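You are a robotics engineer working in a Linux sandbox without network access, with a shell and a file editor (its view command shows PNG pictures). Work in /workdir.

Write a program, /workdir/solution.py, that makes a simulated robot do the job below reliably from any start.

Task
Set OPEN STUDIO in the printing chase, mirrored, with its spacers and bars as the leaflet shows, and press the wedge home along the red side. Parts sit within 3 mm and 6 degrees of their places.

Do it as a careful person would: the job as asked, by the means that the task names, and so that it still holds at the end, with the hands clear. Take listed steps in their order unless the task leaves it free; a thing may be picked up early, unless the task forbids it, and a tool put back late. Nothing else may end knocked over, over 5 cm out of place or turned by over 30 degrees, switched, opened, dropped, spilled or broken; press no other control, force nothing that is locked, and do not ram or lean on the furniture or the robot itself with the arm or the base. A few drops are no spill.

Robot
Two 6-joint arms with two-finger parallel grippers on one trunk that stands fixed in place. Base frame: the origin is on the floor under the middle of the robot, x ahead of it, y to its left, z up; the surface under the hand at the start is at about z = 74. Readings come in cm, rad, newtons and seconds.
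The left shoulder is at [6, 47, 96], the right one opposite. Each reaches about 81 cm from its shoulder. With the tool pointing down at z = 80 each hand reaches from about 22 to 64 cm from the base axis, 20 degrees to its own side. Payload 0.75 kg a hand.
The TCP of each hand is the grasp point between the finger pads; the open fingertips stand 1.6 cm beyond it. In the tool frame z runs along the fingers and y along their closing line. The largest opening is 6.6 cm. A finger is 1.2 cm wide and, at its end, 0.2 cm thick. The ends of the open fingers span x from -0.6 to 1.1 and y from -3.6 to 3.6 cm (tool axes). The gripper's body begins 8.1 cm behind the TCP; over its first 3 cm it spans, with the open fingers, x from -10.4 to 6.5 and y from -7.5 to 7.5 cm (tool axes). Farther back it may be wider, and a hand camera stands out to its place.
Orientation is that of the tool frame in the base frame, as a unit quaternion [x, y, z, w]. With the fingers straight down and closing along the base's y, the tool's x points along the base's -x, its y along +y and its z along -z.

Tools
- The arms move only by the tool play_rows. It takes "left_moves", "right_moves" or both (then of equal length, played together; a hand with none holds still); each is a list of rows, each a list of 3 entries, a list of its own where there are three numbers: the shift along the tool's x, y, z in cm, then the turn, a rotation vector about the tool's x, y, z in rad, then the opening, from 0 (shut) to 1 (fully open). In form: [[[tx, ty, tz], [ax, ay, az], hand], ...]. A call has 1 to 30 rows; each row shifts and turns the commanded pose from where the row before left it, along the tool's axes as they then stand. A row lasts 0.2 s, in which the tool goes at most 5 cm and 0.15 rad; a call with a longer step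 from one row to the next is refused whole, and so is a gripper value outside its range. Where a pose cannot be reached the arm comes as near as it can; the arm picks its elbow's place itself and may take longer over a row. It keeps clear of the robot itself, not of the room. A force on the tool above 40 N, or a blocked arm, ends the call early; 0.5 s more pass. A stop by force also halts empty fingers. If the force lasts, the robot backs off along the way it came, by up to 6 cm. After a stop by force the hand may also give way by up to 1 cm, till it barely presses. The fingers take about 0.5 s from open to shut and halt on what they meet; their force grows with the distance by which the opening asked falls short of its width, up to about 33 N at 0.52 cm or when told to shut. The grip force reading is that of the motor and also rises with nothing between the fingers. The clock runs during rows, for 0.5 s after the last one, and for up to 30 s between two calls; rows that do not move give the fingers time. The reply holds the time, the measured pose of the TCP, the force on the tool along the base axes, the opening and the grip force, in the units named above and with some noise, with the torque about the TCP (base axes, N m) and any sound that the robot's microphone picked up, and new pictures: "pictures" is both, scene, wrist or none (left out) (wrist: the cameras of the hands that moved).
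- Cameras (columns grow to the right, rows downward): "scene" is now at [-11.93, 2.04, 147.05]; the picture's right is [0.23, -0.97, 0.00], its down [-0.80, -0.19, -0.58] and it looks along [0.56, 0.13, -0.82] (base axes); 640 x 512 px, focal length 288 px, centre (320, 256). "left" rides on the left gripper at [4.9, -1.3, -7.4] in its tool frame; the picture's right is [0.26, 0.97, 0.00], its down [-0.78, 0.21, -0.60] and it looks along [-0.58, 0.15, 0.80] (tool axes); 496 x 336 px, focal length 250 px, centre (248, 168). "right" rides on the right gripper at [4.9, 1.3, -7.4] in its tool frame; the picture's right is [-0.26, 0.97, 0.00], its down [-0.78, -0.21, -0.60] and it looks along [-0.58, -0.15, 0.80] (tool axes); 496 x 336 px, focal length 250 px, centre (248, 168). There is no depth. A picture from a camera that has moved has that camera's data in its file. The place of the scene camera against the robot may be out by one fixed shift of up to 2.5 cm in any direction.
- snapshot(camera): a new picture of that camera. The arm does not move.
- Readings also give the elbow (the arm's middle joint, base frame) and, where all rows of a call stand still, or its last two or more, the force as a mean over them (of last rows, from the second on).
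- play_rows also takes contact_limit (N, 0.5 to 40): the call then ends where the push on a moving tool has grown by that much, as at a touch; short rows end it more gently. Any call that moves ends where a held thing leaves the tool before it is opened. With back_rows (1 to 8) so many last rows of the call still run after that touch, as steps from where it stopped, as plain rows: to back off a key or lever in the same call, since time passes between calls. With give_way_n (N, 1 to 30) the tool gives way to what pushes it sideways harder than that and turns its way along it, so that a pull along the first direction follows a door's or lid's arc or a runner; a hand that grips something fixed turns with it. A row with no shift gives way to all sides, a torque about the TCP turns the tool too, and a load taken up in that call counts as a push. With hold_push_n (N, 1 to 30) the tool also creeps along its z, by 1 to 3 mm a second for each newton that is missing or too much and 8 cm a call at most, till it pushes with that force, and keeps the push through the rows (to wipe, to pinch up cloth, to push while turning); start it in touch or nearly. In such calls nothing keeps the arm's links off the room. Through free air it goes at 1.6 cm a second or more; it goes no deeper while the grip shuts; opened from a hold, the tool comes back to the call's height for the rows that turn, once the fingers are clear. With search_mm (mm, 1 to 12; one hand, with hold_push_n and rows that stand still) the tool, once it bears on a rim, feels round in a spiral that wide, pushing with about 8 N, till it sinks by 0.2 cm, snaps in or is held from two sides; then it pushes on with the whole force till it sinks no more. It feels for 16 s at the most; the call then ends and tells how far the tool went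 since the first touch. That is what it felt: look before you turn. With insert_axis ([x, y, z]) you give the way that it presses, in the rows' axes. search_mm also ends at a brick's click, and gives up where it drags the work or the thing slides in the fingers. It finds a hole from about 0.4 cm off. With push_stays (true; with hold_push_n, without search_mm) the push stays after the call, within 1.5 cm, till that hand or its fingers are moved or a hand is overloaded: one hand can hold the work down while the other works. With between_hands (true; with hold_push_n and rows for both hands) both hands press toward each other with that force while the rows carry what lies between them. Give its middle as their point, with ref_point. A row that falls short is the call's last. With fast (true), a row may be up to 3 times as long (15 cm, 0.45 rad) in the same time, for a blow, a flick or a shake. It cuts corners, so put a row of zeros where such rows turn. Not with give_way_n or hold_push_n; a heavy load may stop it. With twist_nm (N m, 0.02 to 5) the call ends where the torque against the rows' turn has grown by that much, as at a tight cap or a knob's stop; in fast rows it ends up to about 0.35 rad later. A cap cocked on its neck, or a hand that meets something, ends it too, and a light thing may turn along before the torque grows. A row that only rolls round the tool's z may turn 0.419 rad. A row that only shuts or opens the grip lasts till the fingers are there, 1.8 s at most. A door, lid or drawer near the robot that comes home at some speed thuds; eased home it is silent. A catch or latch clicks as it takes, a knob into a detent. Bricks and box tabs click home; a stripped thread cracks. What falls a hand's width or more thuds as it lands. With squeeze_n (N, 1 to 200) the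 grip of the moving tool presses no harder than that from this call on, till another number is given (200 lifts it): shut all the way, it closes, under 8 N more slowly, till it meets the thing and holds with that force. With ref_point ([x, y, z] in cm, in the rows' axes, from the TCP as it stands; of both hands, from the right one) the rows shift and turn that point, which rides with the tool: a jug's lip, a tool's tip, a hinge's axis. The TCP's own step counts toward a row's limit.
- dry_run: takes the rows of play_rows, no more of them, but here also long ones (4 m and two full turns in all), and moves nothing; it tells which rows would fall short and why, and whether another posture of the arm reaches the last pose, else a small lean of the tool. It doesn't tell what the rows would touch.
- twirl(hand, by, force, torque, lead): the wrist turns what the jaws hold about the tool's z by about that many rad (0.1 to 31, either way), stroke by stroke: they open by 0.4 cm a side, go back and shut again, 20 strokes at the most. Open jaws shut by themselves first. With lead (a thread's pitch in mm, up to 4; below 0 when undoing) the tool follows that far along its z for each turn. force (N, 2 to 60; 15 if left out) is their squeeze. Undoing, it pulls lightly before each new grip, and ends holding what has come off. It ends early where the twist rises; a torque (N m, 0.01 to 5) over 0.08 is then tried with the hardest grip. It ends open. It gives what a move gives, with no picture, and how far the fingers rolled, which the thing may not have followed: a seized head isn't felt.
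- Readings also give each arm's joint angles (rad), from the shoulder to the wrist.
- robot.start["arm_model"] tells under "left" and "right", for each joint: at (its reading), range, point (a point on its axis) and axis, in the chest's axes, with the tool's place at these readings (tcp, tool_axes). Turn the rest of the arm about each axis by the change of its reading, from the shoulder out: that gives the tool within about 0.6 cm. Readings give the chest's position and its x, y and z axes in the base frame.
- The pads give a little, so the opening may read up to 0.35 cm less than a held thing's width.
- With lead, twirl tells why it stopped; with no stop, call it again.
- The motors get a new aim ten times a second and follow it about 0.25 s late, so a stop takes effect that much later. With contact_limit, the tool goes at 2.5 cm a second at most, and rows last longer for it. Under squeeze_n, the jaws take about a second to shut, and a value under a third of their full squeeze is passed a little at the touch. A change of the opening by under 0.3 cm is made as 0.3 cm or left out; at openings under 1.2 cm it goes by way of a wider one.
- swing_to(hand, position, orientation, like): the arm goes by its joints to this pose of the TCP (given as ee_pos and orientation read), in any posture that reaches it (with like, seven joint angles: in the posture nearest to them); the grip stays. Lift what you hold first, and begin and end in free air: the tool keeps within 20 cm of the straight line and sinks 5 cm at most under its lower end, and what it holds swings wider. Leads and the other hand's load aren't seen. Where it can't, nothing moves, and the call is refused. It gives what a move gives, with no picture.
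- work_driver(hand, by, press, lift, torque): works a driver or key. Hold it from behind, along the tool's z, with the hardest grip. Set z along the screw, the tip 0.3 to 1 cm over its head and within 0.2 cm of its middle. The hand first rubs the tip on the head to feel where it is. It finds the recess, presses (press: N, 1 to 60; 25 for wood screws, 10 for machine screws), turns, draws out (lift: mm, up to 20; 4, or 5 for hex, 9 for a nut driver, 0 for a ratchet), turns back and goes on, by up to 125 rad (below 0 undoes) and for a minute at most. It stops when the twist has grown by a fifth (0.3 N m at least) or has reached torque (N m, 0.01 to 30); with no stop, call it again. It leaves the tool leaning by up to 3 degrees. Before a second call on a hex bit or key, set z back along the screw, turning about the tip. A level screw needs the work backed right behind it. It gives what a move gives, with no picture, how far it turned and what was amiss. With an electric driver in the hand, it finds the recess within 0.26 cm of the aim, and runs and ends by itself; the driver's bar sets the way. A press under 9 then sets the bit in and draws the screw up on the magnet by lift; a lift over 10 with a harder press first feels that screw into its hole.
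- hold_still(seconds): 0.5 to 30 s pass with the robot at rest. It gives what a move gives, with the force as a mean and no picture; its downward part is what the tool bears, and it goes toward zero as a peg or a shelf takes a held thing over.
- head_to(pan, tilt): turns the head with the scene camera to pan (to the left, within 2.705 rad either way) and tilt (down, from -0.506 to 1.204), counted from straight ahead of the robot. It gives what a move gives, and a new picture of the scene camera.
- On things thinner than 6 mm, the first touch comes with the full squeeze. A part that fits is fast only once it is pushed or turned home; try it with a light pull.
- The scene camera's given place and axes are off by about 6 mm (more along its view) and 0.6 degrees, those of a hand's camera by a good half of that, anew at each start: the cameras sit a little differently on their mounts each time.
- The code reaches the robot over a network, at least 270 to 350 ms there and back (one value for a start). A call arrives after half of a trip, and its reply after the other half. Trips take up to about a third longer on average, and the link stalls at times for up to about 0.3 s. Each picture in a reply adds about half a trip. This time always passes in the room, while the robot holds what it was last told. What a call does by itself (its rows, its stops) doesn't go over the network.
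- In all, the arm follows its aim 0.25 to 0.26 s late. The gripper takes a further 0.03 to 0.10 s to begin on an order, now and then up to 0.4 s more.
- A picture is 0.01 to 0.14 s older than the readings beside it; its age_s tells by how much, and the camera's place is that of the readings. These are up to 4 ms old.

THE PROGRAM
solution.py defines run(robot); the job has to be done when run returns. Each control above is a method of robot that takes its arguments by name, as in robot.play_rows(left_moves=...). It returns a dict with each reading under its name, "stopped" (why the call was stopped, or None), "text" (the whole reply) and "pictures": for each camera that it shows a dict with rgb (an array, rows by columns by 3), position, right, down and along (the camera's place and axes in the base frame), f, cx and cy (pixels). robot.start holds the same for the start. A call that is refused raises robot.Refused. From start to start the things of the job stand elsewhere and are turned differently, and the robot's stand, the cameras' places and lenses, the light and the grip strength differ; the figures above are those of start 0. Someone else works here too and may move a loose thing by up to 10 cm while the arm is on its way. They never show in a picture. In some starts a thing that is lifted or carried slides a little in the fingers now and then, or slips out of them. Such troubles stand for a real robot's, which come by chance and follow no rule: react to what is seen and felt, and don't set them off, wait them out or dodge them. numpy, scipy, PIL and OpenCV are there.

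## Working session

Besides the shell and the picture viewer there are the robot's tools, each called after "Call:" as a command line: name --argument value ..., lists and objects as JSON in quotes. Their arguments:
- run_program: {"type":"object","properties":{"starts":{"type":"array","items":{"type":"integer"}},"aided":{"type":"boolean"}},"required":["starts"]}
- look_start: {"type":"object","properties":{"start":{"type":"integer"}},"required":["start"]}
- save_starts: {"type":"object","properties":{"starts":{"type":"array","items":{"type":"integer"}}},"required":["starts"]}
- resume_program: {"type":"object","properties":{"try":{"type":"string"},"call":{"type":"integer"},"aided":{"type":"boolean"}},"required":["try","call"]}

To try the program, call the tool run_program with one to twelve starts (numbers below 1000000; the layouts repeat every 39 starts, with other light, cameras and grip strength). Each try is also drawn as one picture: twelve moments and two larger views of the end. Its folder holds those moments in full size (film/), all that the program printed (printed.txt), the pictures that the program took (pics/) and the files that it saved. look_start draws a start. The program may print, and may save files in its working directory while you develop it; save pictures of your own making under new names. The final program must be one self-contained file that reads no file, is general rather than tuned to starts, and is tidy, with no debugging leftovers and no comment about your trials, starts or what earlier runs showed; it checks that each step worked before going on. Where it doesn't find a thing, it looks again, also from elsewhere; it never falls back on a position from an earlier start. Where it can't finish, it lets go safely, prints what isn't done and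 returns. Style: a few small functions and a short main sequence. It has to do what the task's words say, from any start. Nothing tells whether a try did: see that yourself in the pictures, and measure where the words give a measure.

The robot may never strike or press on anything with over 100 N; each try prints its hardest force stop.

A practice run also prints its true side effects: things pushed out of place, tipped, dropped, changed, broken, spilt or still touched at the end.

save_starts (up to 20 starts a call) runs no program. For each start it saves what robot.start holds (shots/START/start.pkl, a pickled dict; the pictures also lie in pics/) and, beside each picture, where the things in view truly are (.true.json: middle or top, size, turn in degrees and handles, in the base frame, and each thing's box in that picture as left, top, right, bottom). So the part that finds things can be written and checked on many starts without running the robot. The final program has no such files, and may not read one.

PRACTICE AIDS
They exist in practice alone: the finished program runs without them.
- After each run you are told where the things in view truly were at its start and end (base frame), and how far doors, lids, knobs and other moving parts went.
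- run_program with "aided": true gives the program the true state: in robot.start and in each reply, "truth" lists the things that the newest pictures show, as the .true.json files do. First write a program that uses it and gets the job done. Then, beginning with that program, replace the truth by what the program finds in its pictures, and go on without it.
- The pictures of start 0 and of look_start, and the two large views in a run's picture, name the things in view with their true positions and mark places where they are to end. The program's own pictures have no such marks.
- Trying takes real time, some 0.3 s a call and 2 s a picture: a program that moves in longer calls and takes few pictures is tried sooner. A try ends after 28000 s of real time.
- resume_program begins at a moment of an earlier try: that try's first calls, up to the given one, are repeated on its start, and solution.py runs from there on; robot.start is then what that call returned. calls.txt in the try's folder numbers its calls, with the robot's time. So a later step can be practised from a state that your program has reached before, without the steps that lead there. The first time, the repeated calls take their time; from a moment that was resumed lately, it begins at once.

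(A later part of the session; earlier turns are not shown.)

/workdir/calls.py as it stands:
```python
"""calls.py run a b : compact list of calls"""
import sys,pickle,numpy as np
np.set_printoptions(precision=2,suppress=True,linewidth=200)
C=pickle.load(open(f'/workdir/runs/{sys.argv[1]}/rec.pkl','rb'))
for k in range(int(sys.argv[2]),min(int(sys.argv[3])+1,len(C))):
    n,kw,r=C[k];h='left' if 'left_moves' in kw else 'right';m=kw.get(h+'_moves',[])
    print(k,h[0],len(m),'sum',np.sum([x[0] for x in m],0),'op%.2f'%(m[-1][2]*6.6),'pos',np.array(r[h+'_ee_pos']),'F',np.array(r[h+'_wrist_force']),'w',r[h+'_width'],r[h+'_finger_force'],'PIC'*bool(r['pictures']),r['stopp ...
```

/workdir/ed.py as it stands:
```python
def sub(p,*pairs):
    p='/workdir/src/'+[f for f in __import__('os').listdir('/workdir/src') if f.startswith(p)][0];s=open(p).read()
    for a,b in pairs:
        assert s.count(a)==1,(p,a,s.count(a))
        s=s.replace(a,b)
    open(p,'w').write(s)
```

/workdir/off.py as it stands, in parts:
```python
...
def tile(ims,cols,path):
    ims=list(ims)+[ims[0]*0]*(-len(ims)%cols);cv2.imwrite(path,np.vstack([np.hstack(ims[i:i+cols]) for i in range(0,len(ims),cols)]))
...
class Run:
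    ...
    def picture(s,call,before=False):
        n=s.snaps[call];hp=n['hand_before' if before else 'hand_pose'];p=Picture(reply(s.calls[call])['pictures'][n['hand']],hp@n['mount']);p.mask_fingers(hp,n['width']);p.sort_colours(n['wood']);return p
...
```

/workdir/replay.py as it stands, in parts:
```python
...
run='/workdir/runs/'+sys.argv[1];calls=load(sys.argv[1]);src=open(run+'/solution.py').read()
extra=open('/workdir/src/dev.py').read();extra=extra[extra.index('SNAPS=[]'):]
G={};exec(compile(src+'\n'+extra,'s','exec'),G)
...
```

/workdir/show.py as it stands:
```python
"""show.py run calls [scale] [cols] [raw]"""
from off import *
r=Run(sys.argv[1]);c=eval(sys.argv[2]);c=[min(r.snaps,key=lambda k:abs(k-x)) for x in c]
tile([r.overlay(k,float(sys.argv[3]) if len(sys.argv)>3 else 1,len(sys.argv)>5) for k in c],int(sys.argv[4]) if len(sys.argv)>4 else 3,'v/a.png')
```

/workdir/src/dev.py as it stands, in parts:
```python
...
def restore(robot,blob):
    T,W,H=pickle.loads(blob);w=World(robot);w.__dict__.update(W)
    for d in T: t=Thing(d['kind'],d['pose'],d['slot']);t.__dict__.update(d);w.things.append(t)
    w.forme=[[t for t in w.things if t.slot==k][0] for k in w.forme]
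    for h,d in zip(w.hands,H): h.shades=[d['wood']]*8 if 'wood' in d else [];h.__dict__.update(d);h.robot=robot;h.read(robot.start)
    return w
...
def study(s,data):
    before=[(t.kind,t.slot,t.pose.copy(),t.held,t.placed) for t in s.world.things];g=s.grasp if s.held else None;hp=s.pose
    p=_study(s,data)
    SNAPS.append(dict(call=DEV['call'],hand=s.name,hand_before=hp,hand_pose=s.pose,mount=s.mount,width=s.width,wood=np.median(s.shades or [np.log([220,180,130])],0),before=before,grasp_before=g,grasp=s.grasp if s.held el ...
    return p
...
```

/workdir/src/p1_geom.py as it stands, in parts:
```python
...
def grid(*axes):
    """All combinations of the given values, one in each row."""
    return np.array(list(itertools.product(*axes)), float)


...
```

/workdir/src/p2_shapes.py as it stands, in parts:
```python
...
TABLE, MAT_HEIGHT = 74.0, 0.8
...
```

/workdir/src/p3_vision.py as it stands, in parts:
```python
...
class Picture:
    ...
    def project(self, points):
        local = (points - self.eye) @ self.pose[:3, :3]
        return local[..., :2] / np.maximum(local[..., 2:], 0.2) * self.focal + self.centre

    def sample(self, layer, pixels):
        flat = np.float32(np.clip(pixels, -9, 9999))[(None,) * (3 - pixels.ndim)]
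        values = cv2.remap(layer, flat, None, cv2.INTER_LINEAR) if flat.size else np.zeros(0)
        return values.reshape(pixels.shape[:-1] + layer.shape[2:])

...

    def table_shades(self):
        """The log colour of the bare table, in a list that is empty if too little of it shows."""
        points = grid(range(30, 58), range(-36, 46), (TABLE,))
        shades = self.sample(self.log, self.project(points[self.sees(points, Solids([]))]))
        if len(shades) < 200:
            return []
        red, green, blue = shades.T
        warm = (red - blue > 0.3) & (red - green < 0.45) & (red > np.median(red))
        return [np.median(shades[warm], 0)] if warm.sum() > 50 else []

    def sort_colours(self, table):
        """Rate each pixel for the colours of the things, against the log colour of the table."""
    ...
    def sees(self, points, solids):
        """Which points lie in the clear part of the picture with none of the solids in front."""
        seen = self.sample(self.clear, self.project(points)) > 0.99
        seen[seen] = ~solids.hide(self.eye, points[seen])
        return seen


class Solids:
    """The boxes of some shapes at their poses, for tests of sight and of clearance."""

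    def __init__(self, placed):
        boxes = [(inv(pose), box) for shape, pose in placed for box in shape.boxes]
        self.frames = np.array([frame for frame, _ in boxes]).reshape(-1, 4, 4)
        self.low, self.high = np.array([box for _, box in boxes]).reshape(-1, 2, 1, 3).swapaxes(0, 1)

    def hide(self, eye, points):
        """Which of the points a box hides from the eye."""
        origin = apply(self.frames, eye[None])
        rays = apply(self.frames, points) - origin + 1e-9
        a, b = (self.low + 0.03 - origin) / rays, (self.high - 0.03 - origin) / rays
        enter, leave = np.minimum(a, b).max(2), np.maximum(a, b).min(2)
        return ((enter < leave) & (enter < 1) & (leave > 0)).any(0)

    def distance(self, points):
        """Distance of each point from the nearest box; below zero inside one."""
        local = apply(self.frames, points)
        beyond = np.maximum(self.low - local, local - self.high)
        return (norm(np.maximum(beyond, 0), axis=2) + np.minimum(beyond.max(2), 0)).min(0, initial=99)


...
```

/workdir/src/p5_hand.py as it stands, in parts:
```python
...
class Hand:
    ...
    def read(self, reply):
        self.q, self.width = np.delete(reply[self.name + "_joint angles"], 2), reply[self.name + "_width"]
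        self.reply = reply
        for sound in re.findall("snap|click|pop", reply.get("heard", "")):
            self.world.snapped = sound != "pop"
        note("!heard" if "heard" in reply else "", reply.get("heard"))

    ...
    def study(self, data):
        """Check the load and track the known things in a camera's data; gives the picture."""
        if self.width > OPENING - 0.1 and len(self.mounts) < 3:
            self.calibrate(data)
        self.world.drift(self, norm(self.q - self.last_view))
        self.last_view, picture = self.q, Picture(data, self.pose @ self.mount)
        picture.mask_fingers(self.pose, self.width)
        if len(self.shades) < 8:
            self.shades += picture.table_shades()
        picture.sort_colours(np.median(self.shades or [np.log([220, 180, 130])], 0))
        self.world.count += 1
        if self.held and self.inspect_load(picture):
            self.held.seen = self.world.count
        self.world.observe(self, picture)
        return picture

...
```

```bash
cd /workdir && cat src/p7_plan.py
```

```text
# ---------------------------------------------------------------- planning grips and moves

GRIP_DEPTH = dict(spacer=0.6, bar=0.6, wedge=0.9, I=0.72)   # of the fingertips under the top; other letters: 0.85
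HOVER = 3.5                                                 # height over a grip from which a hand looks at it
NEVER = 1000                                                # the cost of what cannot be done


@dataclass
class Move:
    hand: Hand
    grip: np.ndarray        # pose of the hand in the thing's frame
    width: float
    opening: float
    target: np.ndarray      # where the thing is let go
    cost: float


def upright_frame(pose, closing):
    """Axes of a thing renamed so that z points up and y is its given closing axis."""
    up = np.abs(pose[2, :3]).argmax()
    frame, y, z = np.eye(4), np.eye(3)[closing], np.eye(3)[up] * np.sign(pose[2, up])
    frame[:3, :3] = np.c_[np.cross(y, z), y, z]
    return frame


def grip_choices(kind, pose, square=False, shallow=False):
    """Poses of the hand in the frame of a thing that lies as given, with the width and cost of each.

    Square grips close exactly along the thing's y and lean little; the others also serve at the edge of reach.
    """
    shape, choices = SHAPES[kind], []
    for closing in (1,) if square else range(3):
        if closing == np.abs(pose[2, :3]).argmax() or shape.half[closing] > 2:
            continue
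        frame = upright_frame(pose, closing)
        length, width, top = shape.half @ np.abs(frame[:3, :3])
        offsets = np.linspace(-1, 1, 5) * 4.5 if length > 4 else np.linspace(-1, 1, 3) * max(length - 0.7, 0.2)
        pitches, rolls, skews = range(-8, 9), np.arctan(np.linspace(-0.33, 0.33, 5) / width), (-0.25, 0, 0.25)
        leans = (range(-4, 5), (0,), (0,)) if square else (pitches, rolls, skews)
        offset, pitch, roll, skew, flip, rise = grid(offsets, *leans, (0, np.pi), (0, 0.3, 0.45)[:1 + 2 * shallow]).T
        height = np.minimum(max(top - GRIP_DEPTH.get(kind, 0.85), 0.7 - top) + rise, top - 0.3)
        tips = shift(np.outer(offset, X) + np.outer(height, Z))
        tools = turn(Z, skew) @ turn(Y, pitch * rad(7.5)) @ turn(X, roll) @ turn(Z, flip) @ DOWN
        costs = 0.05 * pitch ** 2 + 12 * np.abs(roll) * width + 10 * np.abs(skew) + 0.6 * np.abs(offset) / offsets[-1]
        choices.append((frame @ tips @ tools @ FROM_TIPS, np.full(len(costs), 2 * width), costs + 4 * rise))
    return [np.concatenate(column) for column in zip(*choices)]


def reach_cost(hand, poses):
    """Nothing for poses well within an arm's reach, more near its limits, and NEVER beyond them or at the trunk."""
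    joints = hand.joints_for(poses)
    slack = np.minimum(joints - JOINT_MIN, JOINT_MAX - joints).min(-1)
    at_trunk = norm(np.maximum(apply(poses, HAND_CORNERS) - ROBOT_BODY.boxes[0, 1], 0), axis=-1).min(-1) < 2.4
    return np.where((slack > 0.02) & ~at_trunk, 1.5 * np.maximum(1 - slack / 0.25, 0), NEVER)


def approach(pose, grip, heights):
    """Poses of the hand at heights over a grip, along the thing's own upward axis."""
    return pose @ shift(np.outer(heights, upright_frame(pose, 0)[:3, 2])) @ grip


def way_in(hand, thing, grip, width):
    """The cost of how tightly the fingers pass to a grip, and the opening with which they do so best."""
    poses, ways = approach(thing.pose, grip, (0, 1, 2, HOVER)), []
    for spare in (2.6, 1.7, 1.1, 0.7):
        ways.append((hand.clearance(poses, hand_balls(width + spare)).min(), width + spare))
        if not 0.1 - spare / 2 < ways[-1][0] < spare / 3:
            break
    gap, opening = max(ways)
    return 8 * max(0.6 - gap, 0) if gap > 0.15 else NEVER, opening


def lift_needed(hand, thing, pose, width, gap=0.1):
    """How far over its seat a thing must be let go for the fingers to clear the chase and what is in it."""
    lifts = np.arange(0.1, 1.0, 0.05)
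    poses = shift(np.outer(lifts, Z)) @ pose
    clear = np.all([hand.clearance(poses, hand_balls(width + more), [thing]) > least
                    for more, least in ((0.3, gap), (0.7, gap + 0.05))], 0)
    return lifts[clear.argmax()] if clear.any() else NEVER


def cheapest(world, thing, choices, ending, least=0):
    """The cheapest move by one of the grips; ending(hand, grip, width) gives the cost and place of its release."""
    grips, widths, costs = choices
    for failure in thing.failures:
        costs = costs + 3 * np.exp(-3 * ((thing.pose @ grips - failure)[:, :3, :3] ** 2).sum((1, 2)))
    options = [(cost, hand, grip, width) for hand in world.hands if not hand.held
               for cost, grip, width in zip(costs + reach_cost(hand, thing.pose @ grips), grips, widths)]
    best = Move(None, None, 0, 0, None, NEVER)
    for cost, hand, grip, width in sorted(options, key=FIRST)[:1500]:
        if cost + least >= best.cost:
            break
        tightness, opening = way_in(hand, thing, grip, width)
        if cost + tightness + least < best.cost:
            release, target = ending(hand, grip, width)
            best = min(best, Move(hand, grip, width, opening, target, cost + tightness + release), key=BY_COST)
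    return best


def seats_for(kind, seat):
    return [target for target in seat @ SHAPES[kind].alike if target[2, 2] > 0.5]


def plan_seating(world, thing, seat):
    """The best single move that takes a thing to its seat in the chase."""
    def ending(hand, grip, width):
        cost, target = min(((2 * reach_cost(hand, target @ grip), target) for target in seats_for(thing.kind, seat)),
                           key=FIRST)
        return cost + (3 * lift_needed(hand, thing, target @ grip, width) if cost < NEVER else 0), target
    if not thing.upright:
        return Move(None, None, 0, 0, None, NEVER)
    return cheapest(world, thing, grip_choices(thing.kind, thing.pose, True, world.in_chase(thing)), ending)


def free_spots(world, thing, orientation):
    """Poses in which a thing can be put down on the bare table, well clear of the others and of the chase's way."""
    shape, home = thing.shape, world.home[:3, 3]
    places = grid(np.arange(max(home[0] - 22, 25), home[0] + 4, 3.5), home[1] + np.arange(-42, 43, 3.5), (TABLE,))
    poses = (shift(places + Z * shape.height(orientation))[:, None] @ turn(Z, rad(np.arange(0, 360, 45)))
             @ orientation).reshape(-1, 4, 4)
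    points = apply(poses, grid(np.linspace(-1, 1, 2 + int(shape.half[0])), (-1, 1), (-1, 1)) * shape.half)
    solids = Solids(world.placed(thing) + [(SHAPES["chase"], work_place(world))])
    gaps = np.array([solids.distance(outline * (1, 1, 0) + (TABLE + 0.4) * Z).min() for outline in points])
    return poses[(gaps > 2.8) & (points[..., 0].min(1) > home[0] - 24.5)]


def work_place(world):
    """Where the chase is filled: drawn toward the robot, so that the hands reach it upright."""
    return shift(-np.clip(world.home[0, 3] - 37, 0, 17) * X) @ world.home


def seating_costs(world, kind, poses, seat):
    """Cost of the move to its seat for a thing in each of these poses, going by reach alone."""
    poses = poses @ SHAPES[kind].alike[(poses[0] @ SHAPES[kind].alike)[:, 2, 2].argmax()]
    best = 40 - 15 * poses[:, 2, 2] + 0.2 * norm(poses[:, :2, 3] - seat[:2, 3], axis=1)
    for hand, target in itertools.product(world.hands, seats_for(kind, seat) * int(poses[0, 2, 2] > 0.9)):
        grips, _, costs = grip_choices(kind, poses[0], square=True)
        costs = costs + 2 * reach_cost(hand, target @ grips)
        for k in np.argsort(costs)[:6]:
            best = np.minimum(best, costs[k] + reach_cost(hand, poses @ grips[k]))
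    return best


def staging_targets(world, thing, seat):
    """Poses in which a thing may be put down, and what each leaves to be done.

    A thing on its side is rolled nearly a quarter turn between a grip and a release that lean opposite ways.
    """
    level = shift(-thing.position) @ levelled(thing.pose)
    rolled = thing.shape.radius < 4 and not thing.upright
    spins = [0 * Z] + [axis for axis in np.r_[np.eye(3), -np.eye(3)] if rolled and abs(level[2, :3] @ axis) < 0.5]
    targets, later = [], []
    for spin in spins:
        spots = free_spots(world, thing, level @ turn(spin, np.pi / 2))
        targets += list(spots @ turn(spin, -0.2))
        later += list(seating_costs(world, thing.kind, spots, seat)) if len(spots) else []
    if not targets:
        raise Trouble("no free place on the table")
    targets = np.array(targets)
    targets[:, 2, 3] = TABLE + thing.shape.height(targets) + 0.1
    distances = norm(targets[:, :3, 3] - thing.position, axis=1)
    return targets, later + 0.03 * distances + 3 * thing.staged * (distances < 5)


def plan_staging(world, thing, seat):
    """The best move that puts a thing down where, and turned as, it is easier to take to its seat."""
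    targets, later = staging_targets(world, thing, seat)

    def ending(hand, grip, width):
        costs = np.where((targets @ grip)[:, 2, 2] < -0.62, later, NEVER)
        near = np.argsort(costs)[:300]
        costs = costs[near] + reach_cost(hand, targets[near] @ grip)
        for k in np.argsort(costs)[:5]:
            poses = shift(np.outer((0, HOVER), Z)) @ targets[near[k]] @ grip
            if hand.clearance(poses, hand_balls(width + 1), [thing]).min() > 0.15:
                return costs[k], targets[near[k]]
        return NEVER, None
    choices = grip_choices(thing.kind, thing.pose, shallow=world.in_chase(thing))
    return cheapest(world, thing, choices, ending, later.min() + 0.5)


def plan_handover(world, wedge, seat):
    """The best move that holds a lying wedge out by one end, half raised, for the other hand to take by its top."""
    level = shift(-wedge.position) @ levelled(wedge.pose)
    raised = max(level @ turn(X, rad([-55, 55])), key=lambda pose: pose[2, 2])
    places = grid((28, 33, 38, 43), world.chase.position[1] + np.array([-26, -21, -16, 16, 21]), (TABLE + 4.5,))
    targets = (shift(places)[:, None] @ turn(Z, rad(np.arange(0, 360, 15))) @ raised).reshape(-1, 4, 4)
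    takes, _, leans = grip_choices("wedge", UPRIGHT, square=True)
    later = {}
    for hand in world.hands:
        seating = np.min([reach_cost(hand, target @ takes) for target in seats_for("wedge", seat)], 0)
        later[hand.other] = (leans + 2 * seating + reach_cost(hand, targets[:, None] @ takes)
                             + NEVER * (targets[:, 1, 2:3] * hand.side > -0.35))

    def ending(hand, grip, _):
        apart = (takes[:, 0, 3] - grip[0, 3]) * np.sign(grip[0, 3]) < -5.5
        apart &= (takes[:, 0, 2] - grip[0, 2]) * np.sign(grip[0, 3]) > -0.15
        costs = (later[hand][:, apart].min(1, initial=NEVER) + reach_cost(hand, targets @ grip)
                 + 0.03 * norm(targets[:, :3, 3] - wedge.position, axis=1))
        for k in np.argsort(costs)[:min(8, (costs < NEVER).sum())]:
            take = takes[apart][later[hand][k, apart].argmin()]
            if min(hand.clearance((targets[k] @ tool)[None], hand.balls(OPENING, (wedge.shape, inv(tool))), [wedge])[0]
                   for tool in (grip, take)) > 1:
                return costs[k], targets[k]
        return NEVER, None
    grips, widths, costs = grip_choices("wedge", wedge.pose)
    return cheapest(world, wedge, (grips, widths, costs + NEVER * (np.abs(grips[:, 0, 3]) < 3)), ending, 1.5)


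def plan_push(world, path, opening, facing=UPRIGHT, steady=False, touched=None, lean_cost=0.05):
    """Cost, hand and its poses in the chase's frame, for the best way to take the fingertips along a path.

    A steady hand keeps one lean all along.
    """
    inside, ways = [touched] if touched else [thing for thing in world.things if thing.placed] + [world.chase], []
    pitches = np.arange(-4, 5)
    for hand, flip in itertools.product(world.hands, (UPRIGHT, HALF_TURN)):
        choices = path[:, None] @ facing @ turn(Y, pitches * rad(7.5)) @ flip @ DOWN @ FROM_TIPS
        costs = reach_cost(hand, world.chase.pose @ choices) + lean_cost * pitches ** 2
        costs = np.maximum(costs, costs.max(0) * steady)
        poses = choices[np.arange(len(path)), costs.argmin(1)]
        blocked = hand.clearance(world.chase.pose @ poses, hand_balls(opening), inside).min() < 0.1
        ways.append((costs.min(1).max() - 0.5 * hand.out + NEVER * blocked, hand, poses))
    return min(ways, key=FIRST)


def roomier_place(world, thing):
    """The short shift that slides a thing most freely away from what is round it."""
    ways = [length * np.array([np.cos(angle), np.sin(angle), 0])
            for length in (1, 1.7, 2.5) for angle in heading(world.chase.pose) + rad(np.arange(0, 360, 22.5))]
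    outline = apply(thing.pose, grid(*[np.linspace(-0.97, 0.97, 5)] * 3) * thing.shape.half)
    outline[:, 2], solids = outline[:, 2].min() + 1, Solids(world.placed(thing))

    def room(way):
        gaps = [solids.distance(outline + share * way) for share in (0.3, 0.6, 1)]
        return np.minimum(gaps[-1], 1).mean() + 10 * np.minimum(gaps, 0).mean()
    return max(ways, key=room)


def layout():
    """Kind and pose in the chase of each part, in the order of setting: each row from the right."""
    parts, far = [], INNER[1]
    for row in (("spacer", *"OPEN", "spacer"), ("bar",), tuple("STUDIO"), ("bar",), ("wedge",)):
        right = INNER[0] - 0.15 * (len(row) == 1)
        for kind in row:
            half = SHAPES[kind].half
            parts.append((kind, shift(right - half[0], far - half[1], FLOOR + half[2])))
            right -= 2 * half[0]
        far -= 2 * half[1]
    return parts
```

```bash
cd /workdir && cat src/p8_work.py
```

```text
# ---------------------------------------------------------------- picking up and putting down

PRESS = 0.25                                        # how far a part is sent beyond what it is to touch
PATIENCE = 150                                      # pictures spent on one aim at the most
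FINGER_ROOM = dict(bar=1.25, I=0.85, wedge=0.15)    # how far short of its slot a part is let go


def hover_over(move, thing):
    """Look at a thing from just over its grip, and once more if it is not quite where it was thought."""
    hand, world = move.hand, move.hand.world
    hand.opening, world.focus = OPENING, thing
    for _ in range(2):
        planned = thing.pose
        hand.travel(approach(thing.pose, move.grip, [HOVER])[0])
        hand.see()
        if thing.seen < world.count or thing not in world.things:
            thing.misses = max(thing.misses, 1)
            raise Trouble(f"the {thing.kind} is not where it was")
        change = twist_between(planned, thing.pose)
        if norm(change[3:]) > 0.4 or not hand.reaches(thing.pose @ move.grip):
            raise Trouble(f"the {thing.kind} lies otherwise than it seemed")
        if norm(change[:3]) < 1:
            break


def pick(move, thing, squeeze=200):
    """Go down over a thing and take it."""
    hand, world = move.hand, move.hand.world
    hover_over(move, thing)
    tightness, hand.opening = way_in(hand, thing, move.grip, move.width)
    if tightness >= NEVER:
        raise Trouble(f"no room for the fingers beside the {thing.kind}")
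    hover, *way = approach(thing.pose, move.grip, (HOVER, 1.5, 0))
    try:
        for pose in way:
            hand.settle(pose, 0.12)
        hand.take(thing, move.width, squeeze)
    except Trouble:
        thing.cramped, thing.gauged = thing.fallen and world.in_chase(thing), False
        thing.failures.append(hover)
        hand.line(hover)
        if len(thing.failures) > 2 and not hand.other.held:     # it may have been misread, so it is sought anew
            world.things.remove(thing)
        raise


def check_load(hand):
    """Take a picture and make sure that the thing is still in the fingers."""
    picture = hand.see()
    if abs(hand.width - hand.held_width) > 0.4 or hand.held.seen < hand.world.count:
        raise Trouble(f"the {hand.held.kind} does not sit in the fingers as it should")
    return picture


def check_foot(hand, picture):
    """Make sure which side of a wedge is its narrow foot; that shows best while it is held by one end."""
    reversed_grasp, hand.held.detail = hand.grasp @ turn(X, np.pi), np.inf
    note("!foot", hand.fit_load(picture, hand.grasp).score, hand.fit_load(picture, reversed_grasp).score)
    if hand.fit_load(picture, reversed_grasp).score > hand.fit_load(picture, hand.grasp).score + 0.03:
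        hand.grasp = reversed_grasp
        raise Trouble("the wedge has its foot on the other side")


def withdraw(hand):
    """Rise from what the fingers have let go or pushed, and look at it."""
    hand.rise(HOVER)
    hand.opening = OPENING
    hand.rise(2.5)
    return hand.see()


def put_down(hand, target):
    """Carry the held thing to a pose on the table, let go and look at it."""
    thing, planned = hand.held, hand.grasp
    hand.travel(shift(HOVER * Z) @ target @ inv(planned))
    hand.see()
    pose = target @ inv(hand.grasp)
    if not (hand.reaches(pose) and hand.clearance(pose[None], hand_balls(OPENING))[0] > 0):
        pose = target @ inv(planned)
        pose[2, 3] += TABLE + 0.1 + thing.shape.height(pose @ hand.grasp) - (pose @ hand.grasp)[2, 3]
    hand.line(shift(0.6 * Z) @ pose)
    hand.line(pose, learn=False)
    hand.release(1.0)
    withdraw(hand)


def stow(hand):
    """Put the held thing down on the nearest free place, the way up that suits the grip."""
    thing = hand.held
    level = levelled(DOWN @ hand.grasp)
    spots = free_spots(hand.world, thing, shift(-level[:3, 3]) @ level)
    spots[:, 2, 3] += 0.1
    poses = spots @ inv(hand.grasp)
    costs = reach_cost(hand, poses) + 0.05 * norm(spots[:, :3, 3] - thing.position, axis=1)
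    for k in np.argsort(costs)[:(costs < NEVER).sum()]:
        if hand.clearance(poses[k][None], hand_balls(round(hand.held_width + 1.2, 1)))[0] > 0.1:
            return put_down(hand, spots[k])
    raise Trouble(f"no free place for the {thing.kind}")


def restage(world, thing):
    """Move a thing to where it is easier to take to its seat."""
    world.focus = thing
    move = plan_staging(world, thing, work_place(world) @ dict(layout())[thing.kind])
    note("!stage", thing, thing.pose, move.hand, move.cost, move.target)
    if move.cost >= NEVER or thing.cramped:
        return drag(world, thing)
    move.hand.make_way()
    pick(move, thing)
    move.hand.rise(HOVER)
    put_down(move.hand, move.target)
    thing.staged = True


def gauge(world, spacer):
    """Feel how wide a spacer is, for it looks the same when it lies on its side."""
    grips, widths, costs = grip_choices(spacer.kind, spacer.pose)
    move = cheapest(world, spacer, (grips, widths, costs + NEVER * (widths > 2)), lambda *_: (0, None))
    if move.cost > 4:
        return restage(world, spacer)
    move.hand.make_way()
    pick(move, spacer, squeeze=10)
    note("!gauge", spacer, move.hand.width, move.width)
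    if (move.hand.width > 1.71) != (move.width > 1.75):
        spacer.pose = spacer.pose @ turn(Y, np.pi / 2)
    move.hand.release(1)
    move.hand.rise(HOVER)
    spacer.gauged = True


def hand_over(world, wedge, seat):
    """Pass a lying wedge to the other hand, which takes it by its top; gives that hand's move to the seat."""
    move = plan_handover(world, wedge, seat)
    note("!handover", wedge.pose, move.hand, move.cost, move.grip, move.target)
    if move.cost >= NEVER:
        restage(world, wedge)
        raise Trouble("the wedge lay too awkwardly to be passed on")
    giver = move.hand
    giver.make_way()
    pick(move, wedge)
    giver.rise(HOVER)
    giver.travel(move.target @ inv(giver.grasp))
    check_foot(giver, check_load(giver))
    wedge.held = False
    world.reset(wedge, wedge.pose, TUMBLED * (1.5, 1.5, 2, 0.5, 0.5, 0.5))
    move = plan_seating(world, wedge, seat)
    note("!taking", wedge.pose, move.hand, move.cost, move.grip)
    if move.cost >= NEVER:
        raise Trouble("the other hand cannot take the wedge")
    move.hand.out = True
    pick(move, wedge)
    giver.release(1.5)
    giver.rise(4, -giver.pose[:3, 2])
    giver.park()
    return move


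def recover(world):
    """Get the hands free and empty, should a step have gone wrong."""
    for hand in world.hands:
        if hand.held and hand.width < hand.held_width - 0.4:
            thing = hand.held
            note("!dropped", thing, thing.pose)
            hand.release(1)
            thing.misses = 1
        if hand.out and hand.pose[2, 3] < TABLE + 5:
            hand.rise(HOVER)
    for hand in world.hands:
        if hand.held:
            hand.make_way()
            stow(hand)


def persist(aim, tries, step, world, *arguments):
    """Repeat a step till it tells that its aim is met, or till the tries or the patience are used up."""
    cause, count, last = "too many steps", None, world.count + PATIENCE
    for _ in range(tries):
        if world.count > last:
            break
        try:
            recover(world)
            if count == world.count and world.focus:    # the last try saw nothing new, so look from another side
                look(world, world.focus.position, 12 + 1.5 * world.focus.shape.radius, RANDOM.normal(-0.1, 0.3, 3) + Z)
            count = world.count
            if step(world, *arguments):
                return
        except (Trouble, ValueError, world.robot.Refused) as trouble:
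            note("!trouble", trouble, "" if isinstance(trouble, Trouble) else traceback.format_exc())
            cause = trouble
    raise Trouble(f"could not {aim} ({cause})")


# ---------------------------------------------------------------- pushing with the fingertips

def reach_in(world, path, opening, **manner):
    """Start the fingertips on a path in the chase's frame; gives the hand and its poses from the third on."""
    cost, hand, poses = plan_push(world, np.array(path), opening, **manner)
    if cost > NEVER / 2:
        raise Trouble("no hand reaches there")
    hand.make_way()
    hand.opening = OPENING
    hand.travel(world.chase.pose @ poses[0])
    hand.see()
    guide = manner.get("touched", world.chase)
    if guide.seen < world.count - 1:
        see_chase(world)
        raise Trouble(f"the {guide.kind} was out of sight")
    poses = world.chase.pose @ poses
    hand.set_opening(opening)
    hand.settle(poses[1])
    return hand, poses[2:]


def see_chase(world):
    """Look at the chase where it should be, or else search for it."""
    place = world.chase.position
    hand, picture = look(world, place, 22)
    if not (picture and world.shown("chase")):
        find_chase(world, hand or world.hands[0], place)


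def in_the_way(world, goal):
    """The loose parts that the chase would run into on its way to a goal."""
    way = twist_between(world.chase.pose, goal)
    lane = Solids([(SHAPES["chase"], nudged(world.chase.pose, way * share)) for share in (0.5, 1)])
    return [thing for thing in world.loose() if lane.distance(apply(thing.pose, thing.shape.corners)).min() < 1.5]


def slide(hand, end, goal, down=0):
    """Move the chase to a goal with a hand that has to go to a pose for that, and ease off."""
    hand.shove(end, down)
    hand.world.slide_chase(shift((hand.pose[:3, 3] - end[:3, 3]) * (1, 1, 0)) @ goal, 0.7)
    hand.ease(0 * Z)


def draw_chase(world):
    """Take the empty chase by its red wall and draw it to the work place; True once it is there."""
    see_chase(world)
    goal, wall = work_place(world), shift(0, -INNER[1] - 0.6, FLOOR + 0.35)
    note("!chase", world.chase.pose, goal)
    if norm(twist_between(world.chase.pose, goal) * (1, 0.4, 0, 0, 0, 10)) < 1.4:
        return True
    if obstacles := in_the_way(world, goal):
        return restage(world, obstacles[0])
    path = [shift(5 * Z) @ wall, shift(1.5 * Z) @ wall, wall, inv(world.chase.pose) @ goal @ wall]
    hand, (grip, end) = reach_in(world, path, 3.4, steady=True)
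    hand.settle(grip, 0.2)
    hand.set_opening(0, squeeze_n=200)
    if hand.width > 0.7:
        slide(hand, end, goal)
    hand.set_opening(3.4)
    hand.rise(5)
    return False


def push_chase(world):
    """Push the chase back to where it stood, with two fingertips on its red wall; True once it is there."""
    see_chase(world)
    goal, wall = shift(-0.5 * X) @ world.home, shift(0, -INNER[1] - 1.9, 0.6 - RIM)
    note("!chase", world.chase.pose, goal)
    if world.chase.position[0] > goal[0, 3] - 1.5:
        return True
    if obstacles := in_the_way(world, goal):
        return restage(world, obstacles[0])
    before, there = wall @ shift(-0.9 * Y), inv(world.chase.pose) @ goal @ wall
    path = [shift(5 * Z) @ before, shift(1.6 * Z) @ before, before, there, there @ shift(2 * Y)]
    hand, (down, end, _) = reach_in(world, path, OPENING, facing=turn(Z, np.pi / 2) @ turn(Y, -0.39))
    hand.line(down)
    slide(hand, end, goal, down=3)
    hand.rise(0.9, 0.5 * Z - X)
    hand.rise(5)
    return False


def drag(world, thing):
    """Press the shut fingertips on a thing that cannot be gripped, and slide it to where it has more room."""
    way, top = roomier_place(world, thing), thing.position + thing.shape.height(thing.pose) * Z
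    stations = top + np.outer((4, 1, 0), Z)
    path = shift(apply(inv(world.chase.pose), np.r_[stations, [top + way * (1 + 0.3 / norm(way))]]))
    facing = min((turn(Z, angle) for angle in rad([0, 90, 45, 135])),
                 key=lambda facing: plan_push(world, path, 0, facing, True, thing)[0])
    note("!drag", thing, thing.pose, way)
    hand, poses = reach_in(world, path, 0, facing=facing, steady=True, touched=thing)
    touch, end = shift(-0.4 * Z) @ poses
    hand.line(touch, stride=0.4, learn=False)
    hand.shove(end, down=2)
    hand.ease(0 * Z)
    thing.cramped = False
    world.reset(thing, shift(way) @ thing.pose, TUMBLED * (2, 2, 0.5, 0.5, 0.5, 1.5))
    withdraw(hand)


def misfit(world, thing, slot):
    """Shift and turn of a part from its slot, in the chase's frame."""
    twists = [twist_between(slot, inv(world.chase.pose) @ pose) for pose in thing.pose @ thing.shape.alike]
    return min(twists, key=lambda twist: norm(twist[3:]))


def sits(world, thing, slot):
    """Whether a part is on the chase's floor and near enough to its slot to be pushed home."""
    limits = dict(bar=(0.45, 2.0, 0.3, 0.3, 0.04, 0.12), wedge=(0.45, 0.6, 0.9, 0.3, 0.05, 0.05),
                  I=(1.2, 1.15, 0.35, 0.2, 0.25, 0.3))
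    near = np.abs(misfit(world, thing, slot)) < limits.get(thing.kind, (1.2, 0.8, 0.35, 0.2, 0.25, 0.3))
    return near.all() and thing.misses < 2


def check_part(hand, thing):
    """Rise from a part in the chase, and see from there and from the red side how it lies."""
    first = withdraw(hand)
    _, second = look(hand.world, thing.position, 11 + 1.3 * thing.shape.radius, (-0.8, 0, 1), [hand, hand.other])
    hand.world.examine(thing, first, second or first)


def push_bar(world, bar, slot):
    """Push a bar up against its row with the back of one finger, nearer to the end that lags."""
    off = misfit(world, bar, slot)
    x, home = -np.clip(100 * off[5], -3, 3), slot[1, 3] - bar.shape.half[1]
    start = home + off[1] + x * off[5] - 0.75
    stations = (start, 5), (start, 1.45), (start + 1.1, 1.35), (start + 0.6, 0.8), (home - 0.1, 0.85), (home - 1, 1)
    hand, poses = reach_in(world, shift([(x, y - 2, FLOOR + z) for y, z in stations]), 4.0)
    for pose in poses:
        hand.line(pose, stride=0.4, learn=False)
    world.slide_chase(world.chase.pose, 0.2)
    world.lodge(bar, slot @ shift(0, -0.1, 0))
    withdraw(hand)
    note("!pushed", bar, misfit(world, bar, slot), bar.seen == world.count, true_misfit(bar.kind, slot))


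def press_wedge(world, wedge, slot):
    """Press straight down on the wedge with the shut fingertips, harder and harder, till it snaps home."""
    off = misfit(world, wedge, slot)
    top = (RANDOM.uniform(-3, 3) * wedge.pressed, off[1], wedge.shape.half[2] + max(off[2], 0))
    hand, (touch,) = reach_in(world, slot @ shift(top + np.outer((4, 0.7, 0), Z)), 0, lean_cost=1)
    hand.line(touch, learn=False)
    wedge.pressed = True
    for force in range(6, 40, 4):
        pressed = hand.bear(touch, -force * Z)
        note("!press", force, inv(world.chase.pose) @ hand.pose @ inv(FROM_TIPS), hand.reply[hand.name + "_wrist_force"])
        if world.snapped or not pressed or norm((hand.pose - touch)[:3, 3] * (1, 0.5, 0.6)) > 0.5:
            break
    hand.ease(0 * Z)
    world.lodge(wedge, slot @ shift(0, -0.15, 0.05))
    check_part(hand, wedge)
    note("!pressed", misfit(world, wedge, slot), wedge.seen == world.count, true_misfit("wedge", slot))


# ---------------------------------------------------------------- setting the parts

def seat_of(kind, slot):
    """Where in the chase a part is let go."""
    return slot @ shift(0, -FINGER_ROOM.get(kind, 0), 0)


def way_to_seat(world, hand, seat, lift):
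    """Poses in the chase's frame that bring the held part down beside its seat, then up against its neighbours."""
    half, (x, y, _) = hand.held.shape.half, seat[:3, 3]
    if half[0] > 4:         # a long part goes in one end first
        end = shift(half[0] * hand.side, 0, -half[2])
        tilted, side = seat @ end @ turn(Y, 0.09 * hand.side) @ inv(end), hand.side * X
        return [shift(-0.3 * side + 2.7 * Z) @ tilted, shift(-0.3 * side + 0.5 * Z) @ tilted,
                shift((0.15 + PRESS) * side + 0.5 * Z) @ tilted, shift(0.2 * side + lift * Z) @ seat]
    outlines = [apply(inv(world.chase.pose) @ part.pose, part.shape.corners) for part in world.things if part.placed]
    edge = min([corners[:, 0].min() for corners in outlines if abs(corners[:, 1].mean() - y) < 1.2], default=INNER[0])
    left = np.clip(edge - half[0] - x, -1.5, 0) - 0.42
    steps = [(left, -0.45, 2.7), (left, -0.45, lift + 0.1), (PRESS, PRESS, lift)]
    if x - half[0] < 1 - INNER[0]:      # the last of a row meets its neighbour while still over the rim
        steps[1:] = (left, -0.45, 1.65), (PRESS, -0.45, 1.55), (PRESS, -0.45, lift), (0, -0.1, lift)
    elif half[0] < 0.7:                 # a narrow letter would tip if it fell, so it is stood on the floor
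        steps = [(left, -0.1, 2.7), (left, -0.1, 0.4), (0.15, 0, 0.25), (PRESS, 0, -PRESS)]
    return list(shift(steps) @ seat)


def line_up(world, move, seat, turned):
    """Hover over a seat and see how the held part sits in the fingers; gives the hand's poses from there on."""
    hand, thing = move.hand, move.hand.held
    for attempt in range(3):
        hover = world.chase.pose @ way_to_seat(world, hand, seat, 0)[0] @ turned @ inv(hand.grasp)
        if attempt and norm(twist_between(hand.pose, hover) * (1, 1, 1, 8, 8, 8)) < 0.8:
            break
        hand.make_way()
        hand.travel(hover)
        check_load(hand)
        if not (attempt or world.shown("chase")):
            see_chase(world)
    to_hand = turned @ inv(hand.grasp)
    seated = world.chase.pose @ seat @ to_hand
    lift = min(lift_needed(hand, thing, seated, move.width, gap) + more for gap, more in ((0.1, 0), (-0.05, 0.4)))
    poses = world.chase.pose @ np.array(way_to_seat(world, hand, seat, min(lift, 1))) @ to_hand
    if lift >= NEVER or not hand.reaches(poses).all():
        raise Trouble(f"the {thing.kind} cannot be set with this grip")
    return poses


def seat_part(world, move, seat):
    """Take the held part to its seat, pack it against its neighbours and let go."""
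    hand, thing = move.hand, move.hand.held
    poses = line_up(world, move, seat, inv(world.chase.pose @ seat) @ move.target)
    for pose in poses[:2]:
        hand.settle(pose)
    for pose in poses[2:]:
        hand.line(pose, stride=0.4, learn=False)
        note("pushed", inv(world.chase.pose) @ thing.pose, hand.reply[hand.name + "_wrist_force"])
    push = (poses[-1] - poses[-2])[:3, 3] * (1, 1, 0)
    hand.ease(-0.16 * push / norm(push) - 0.06 * Z)
    note("eased", inv(world.chase.pose) @ thing.pose, hand.reply[hand.name + "_wrist_force"])
    hand.release(0.5)
    world.slide_chase(world.chase.pose, 0.1)
    world.lodge(thing, seat @ shift(-0.1 * (thing.shape.radius < 4), -0.05, 0.05))
    check_part(hand, thing)


def fetch(world, kind, slot):
    """Take one step toward having a part of this kind in its slot."""
    seat = seat_of(kind, slot)
    loose = [thing for thing in world.all(kind) if not thing.placed]
    if not any(thing.sure for thing in loose):
        traces = [thing for thing in (*loose, world.focus) if thing and thing.kind == kind]
        return search(world, [kind], traces[0].position if traces else world.home[:3, 3])
    strays = [thing for thing in world.loose() if thing.sure and world.in_chase(thing)]
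    if strays and (len(strays) > 1 or strays[0].kind != kind):
        return restage(world, max(strays, key=lambda thing: thing.position @ (0, 1, 9)))
    moves = [(plan_seating(world, thing, world.chase.pose @ seat), thing) for thing in strays or loose if thing.sure]
    move, thing = min(moves, key=lambda pair: pair[0].cost)
    if kind == "spacer" and not thing.gauged:
        return gauge(world, thing)
    if kind == "wedge" and not thing.upright:
        move = hand_over(world, thing, world.chase.pose @ seat)
    elif move.cost > (NEVER - 1 if thing.staged else 6):
        return restage(world, thing)
    else:
        move.hand.make_way()
        pick(move, thing)
        move.hand.rise(HOVER)
    world.snapped = False
    seat_part(world, move, seat)
    note("!set", thing, move.hand, move.cost, misfit(world, thing, slot), thing.seen == world.count, true_misfit(kind, slot))
    return world.forme.append(thing)


def check_row(world):
    """Count a part that does not sit in the row being set as loose again, and those after it too."""
    first = max([number + 1 for number, thing in enumerate(world.forme[:-1]) if thing.kind == "bar"], default=0)
    for number, (thing, (_, slot)) in enumerate(zip(world.forme, layout())):
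        note("!earlier" if not sits(world, thing, slot) else "", thing, thing.misses, misfit(world, thing, slot))
        if number >= first and not sits(world, thing, slot):
            for later in world.forme[number:]:
                later.placed = later.gauged = False
            del world.forme[number:]
            return


def set_part(world, number):
    """Work on a part of the forme; True once it sits in its slot, a bar against its row, the wedge home."""
    checkpoint(world)
    if world.snapped and len(world.forme) == len(layout()):
        return True
    check_row(world)
    if len(world.forme) <= number:
        return fetch(world, *layout()[len(world.forme)])
    thing, (kind, slot) = world.forme[number], layout()[number]
    if kind == "bar" and misfit(world, thing, slot)[1] < -0.33:
        return push_bar(world, thing, slot)
    return press_wedge(world, thing, slot) if kind == "wedge" else True


def withdraw_arms(world):
    """Put down whatever is still held and move both hands clear of the work."""
    recover(world)
    for hand in sorted(world.hands, key=lambda hand: not hand.out):
        hand.park()
    return True


# ---------------------------------------------------------------- the job

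def fill_chase(world):
    """Find the things, bring the chase within easy reach and set the parts in the leaflet's order."""
    persist("find the things", 3, survey, world)
    persist("draw the chase nearer", 12, draw_chase, world)
    for number, (kind, _) in enumerate(layout()):
        persist(f"set the {kind}, part {number + 1} of {len(layout())}", 24, set_part, world, number)


def return_chase(world):
    """Push the chase back to its place, and see that the wedge has stayed home."""
    if world.home is not None:
        persist("push the chase back", 8, push_chase, world)
    if len(world.forme) == len(layout()):
        persist("keep the wedge home", 6, set_part, world, len(layout()) - 1)


def clear_hands(world):
    persist("move the hands clear", 3, withdraw_arms, world)


def run(robot):
    world = World(robot)
    for work in (fill_chase, return_chase, clear_hands):
        try:
            work(world)
        except Exception as trouble:        # whatever has failed, the hands are still to be cleared
            note("!failed", traceback.format_exc())
            print(f"Not done: {trouble}.")
```

```bash
cd /workdir && PYTHONPATH=. python3 - <<'E'
from ed import sub
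sub('p3',('''    def table_shades(self):
        """The log colour of the bare table, in a list that is empty if too little of it shows."""
        points = grid(range(30, 58), range(-36, 46), (TABLE,))
        shades = self.sample(self.log, self.project(points[self.sees(points, Solids([]))]))
        if len(shades) < 200:
            return []
        red, green, blue = shades.T
        warm = (red - blue > 0.3) & (red - green < 0.45) & (red > np.median(red))
        return [np.median(shades[warm], 0)] if warm.sum() > 50 else []
''','''    def table_shades(self):
        """The log colours at those points of the table's near part that are in view."""
        points = grid(range(22, 48), range(-36, 46), (TABLE,))
        return self.sample(self.log, self.project(points[self.sees(points, Solids([]))]))
'''),('''class Solids:
''','''def table_colour(shades):
    """The log colour of the bare wood, which is the warmest of the light shades that are not red."""
    shades = np.vstack(shades + [np.log([[220, 180, 130], [50, 50, 50]] * 10)])
    light = shades[(shades[:, 0] - shades[:, 1] < 0.45) & (shades[:, 0] >= np.median(shades[:, 0]))]
    warmth = light[:, 0] - light[:, 2]
    return np.median(light[warmth > np.percentile(warmth, 85) - 0.1], 0)


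class Solids:
'''))
sub('p5',('''            self.shades += picture.table_shades()
        picture.sort_colours(np.median(self.shades or [np.log([220, 180, 130])], 0))
''','''            self.shades.append(picture.table_shades())
        picture.sort_colours(table_colour(self.shades))
'''))
s=open('src/dev.py').read()
s=s.replace("wood=np.median(s.shades or [np.log([220,180,130])],0)","wood=table_colour(s.shades)")
s=s.replace("h.shades=[d['wood']]*8 if 'wood' in d else [];h.__dict__.update(d);","h.shades=[d['wood']]*8 if 'wood' in d else [];h.__dict__.update(d);h.shades=[a if np.ndim(a)==2 else np.tile(a,(300,1)) for a in h.shades];")
open('src/dev.py','w').write(s)
E
awk '$1>=742 && $1<=751' runs/044_start111/log.txt | grep -v "clear way" | cut -c1-200 | head -40; python3 calls.py 044_start111 740 751; cat replay.py; cat resume.py; python3 show.py 044_start111 "[738,746,749]" 1 3
```

```text
 742 take wedge#18 2.70 2.66 (4.77,0.02,2.16 y-0.5 t90.0)
 746 load wedge#18 [s0.72 n45 (27.98,-18.44,78.63 y-153.1 t36.6)] [ 0.23  0.1  -0.43  0.02  0.03  0.02]
 746 absorb chase#0 [s0.72 n68 (37.66,-2.04,74.90 y-93.8 t0.3)] 0.65 1.21
 746 track chase#0 [s0.72 n68 (37.66,-2.04,74.90 y-93.8 t0.3)] 0.65 0.25
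 746 track spacer#20 [s0.99 n28 (41.40,-8.21,75.26 y-93.8 t0.4)] 0.40 0.62
 746 absorb bar board#15 [s0.98 n25 (42.15,-20.66,74.39 y90.8 t0.1)] 0.91 1.97
 746 track bar board#15 [s0.98 n25 (42.15,-20.66,74.39 y90.8 t0.1)] 0.91 0.12
 746 !foot 0.72 0.67
 746 !taking (27.98,-18.44,78.63 y-153.1 t36.6) left 1.13 (0.14,0.00,2.07 y180.0 t172.5)
 749 absorb wedge#18 [s0.89 n41 (27.85,-17.73,78.29 y-152.7 t37.6)] 0.94 2.32
 749 track wedge#18 [s0.89 n41 (27.85,-17.73,78.29 y-152.7 t37.6)] 0.94 0.50
 749 !trouble no room for the fingers beside the wedge 
 751 !failed Traceback (most recent call last):
 751 !failed Traceback (most recent call last):
 751 !failed Traceback (most recent call last):
740 r 4 sum [-0.38 -0.45  2.16] op5.30 pos [ 40.38 -32.34  77.  ] F [ 1.1 -0.6  2. ] w 5.25 0.1    
741 r 2 sum [ 0.17  0.56 -0.62] op5.30 pos [ 40.61 -32.23  76.95] F [ 3.9  1.5 -1.6] w 5.25 0.0    
742 r 2 sum [ 0. -0.  0.] op0.00 pos [ 40.52 -32.22  76.96] F [0.2 0.1 0. ] w 2.66 28.9    {'squeeze_n': 200}
743 r 4 sum [ 0.58 -0.18 -4.1 ] op0.00 pos [ 40.44 -32.27  80.54] F [-0.8 -0.2 -4.2] w 2.66 28.5    
744 r 30 sum [9.77 2.78 7.58] op0.00 pos [ 33.89 -19.16  80.73] F [-4.8 -2.8  2.4] w 2.66 29.0    
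745 r 6 sum [-0.58  0.4   2.26] op0.00 pos [ 33.46 -16.89  79.56] F [-4.4 -2.8  2.2] w 2.66 29.3    
746 r 1 sum [0 0 0] op0.00 pos [ 33.49 -16.87  79.51] F [-3.8 -2.4  2.9] w 2.66 29.3 PIC   
747 l 30 sum [-30.01 -17.8    8.8 ] op6.60 pos [39.9   8.13 94.16] F [-4.3  5.  -1.1] w 6.59 0.1    
748 l 20 sum [-23.69  -6.25  17.58] op6.60 pos [ 26.33 -15.72  83.08] F [-0.4 -1.5  2.4] w 6.59 0.0    
749 l 1 sum [0 0 0] op6.60 pos [ 26.31 -15.68  82.93] F [-0.2 -0.1  2.4] w 6.59 0.0 PIC   
750 l 30 sum [ 35.73   8.12 -23.63] op4.00 pos [40.09 21.09 95.83] F [ 4.9 -3.9 -0.4] w 4.0 0.0    
751 l 18 sum [18.78 12.05 -4.  ] op4.00 pos [30.25 41.29 97.84] F [ 5.1 -1.1  1.1] w 4.0 0.0    
"""replay a recorded run with its own solution.py to get snaps.pkl"""
import sys,os,pickle;from off import load,reply
run='/workdir/runs/'+sys.argv[1];calls=load(sys.argv[1]);src=open(run+'/solution.py').read()
extra=open('/workdir/src/dev.py').read();extra=extra[extra.index('SNAPS=[]'):]
G={};exec(compile(src+'\n'+extra,'s','exec'),G)
class R:
    Refused=Exception;start=reply(calls[0]);k=0
    def play_rows(s,**kw): s.k+=1;return reply(calls[s.k])
os.makedirs('/tmp/rp',exist_ok=True);os.chdir('/tmp/rp');G['run'](R());pickle.dump(G['SNAPS'],open(run+'/snaps.pkl','wb'))
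"""python3 resume.py RUN | python3 resume.py RUN@CALL [RUN@CALL ...] [experiment.py] : dev solution that goes on from checkpoints"""
import sys,pickle,base64,zlib,subprocess
args=sys.argv[1:]
if '@' not in args[0]: print(sorted(pickle.load(open(f'/workdir/runs/{args[0]}/checks.pkl','rb'))));sys.exit()
body=open(args.pop()).read() if args[-1].endswith('.py') else 'def go_on(robot,world): _whole(robot,world)\n'
blobs=[]
for a in args:
    run,call=a.split('@');call=int(call)
    K=pickle.load(open(f'/workdir/runs/{run}/checks.pkl','rb'));r=pickle.load(open(f'/workdir/runs/{run}/rec.pkl','rb'))[call][2]
    blobs.append((list(r['left_joint angles'])+list(r['right_joint angles']),base64.b64encode(zlib.compress(K[call])).decode()))
open('/tmp/exp.py','w').write(f'''import base64,zlib
_whole=run
_BLOBS={blobs!r}
def run(robot):
    q=np.r_[robot.start['left_joint angles'],robot.start['right_joint angles']]
    go_on(robot,restore(robot,zlib.decompress(base64.b64decode(min(_BLOBS,key=lambda b:norm(q-b[0]))[1]))))
'''+body)
subprocess.run(['python3','/workdir/build.py','dev','/tmp/exp.py'])
```

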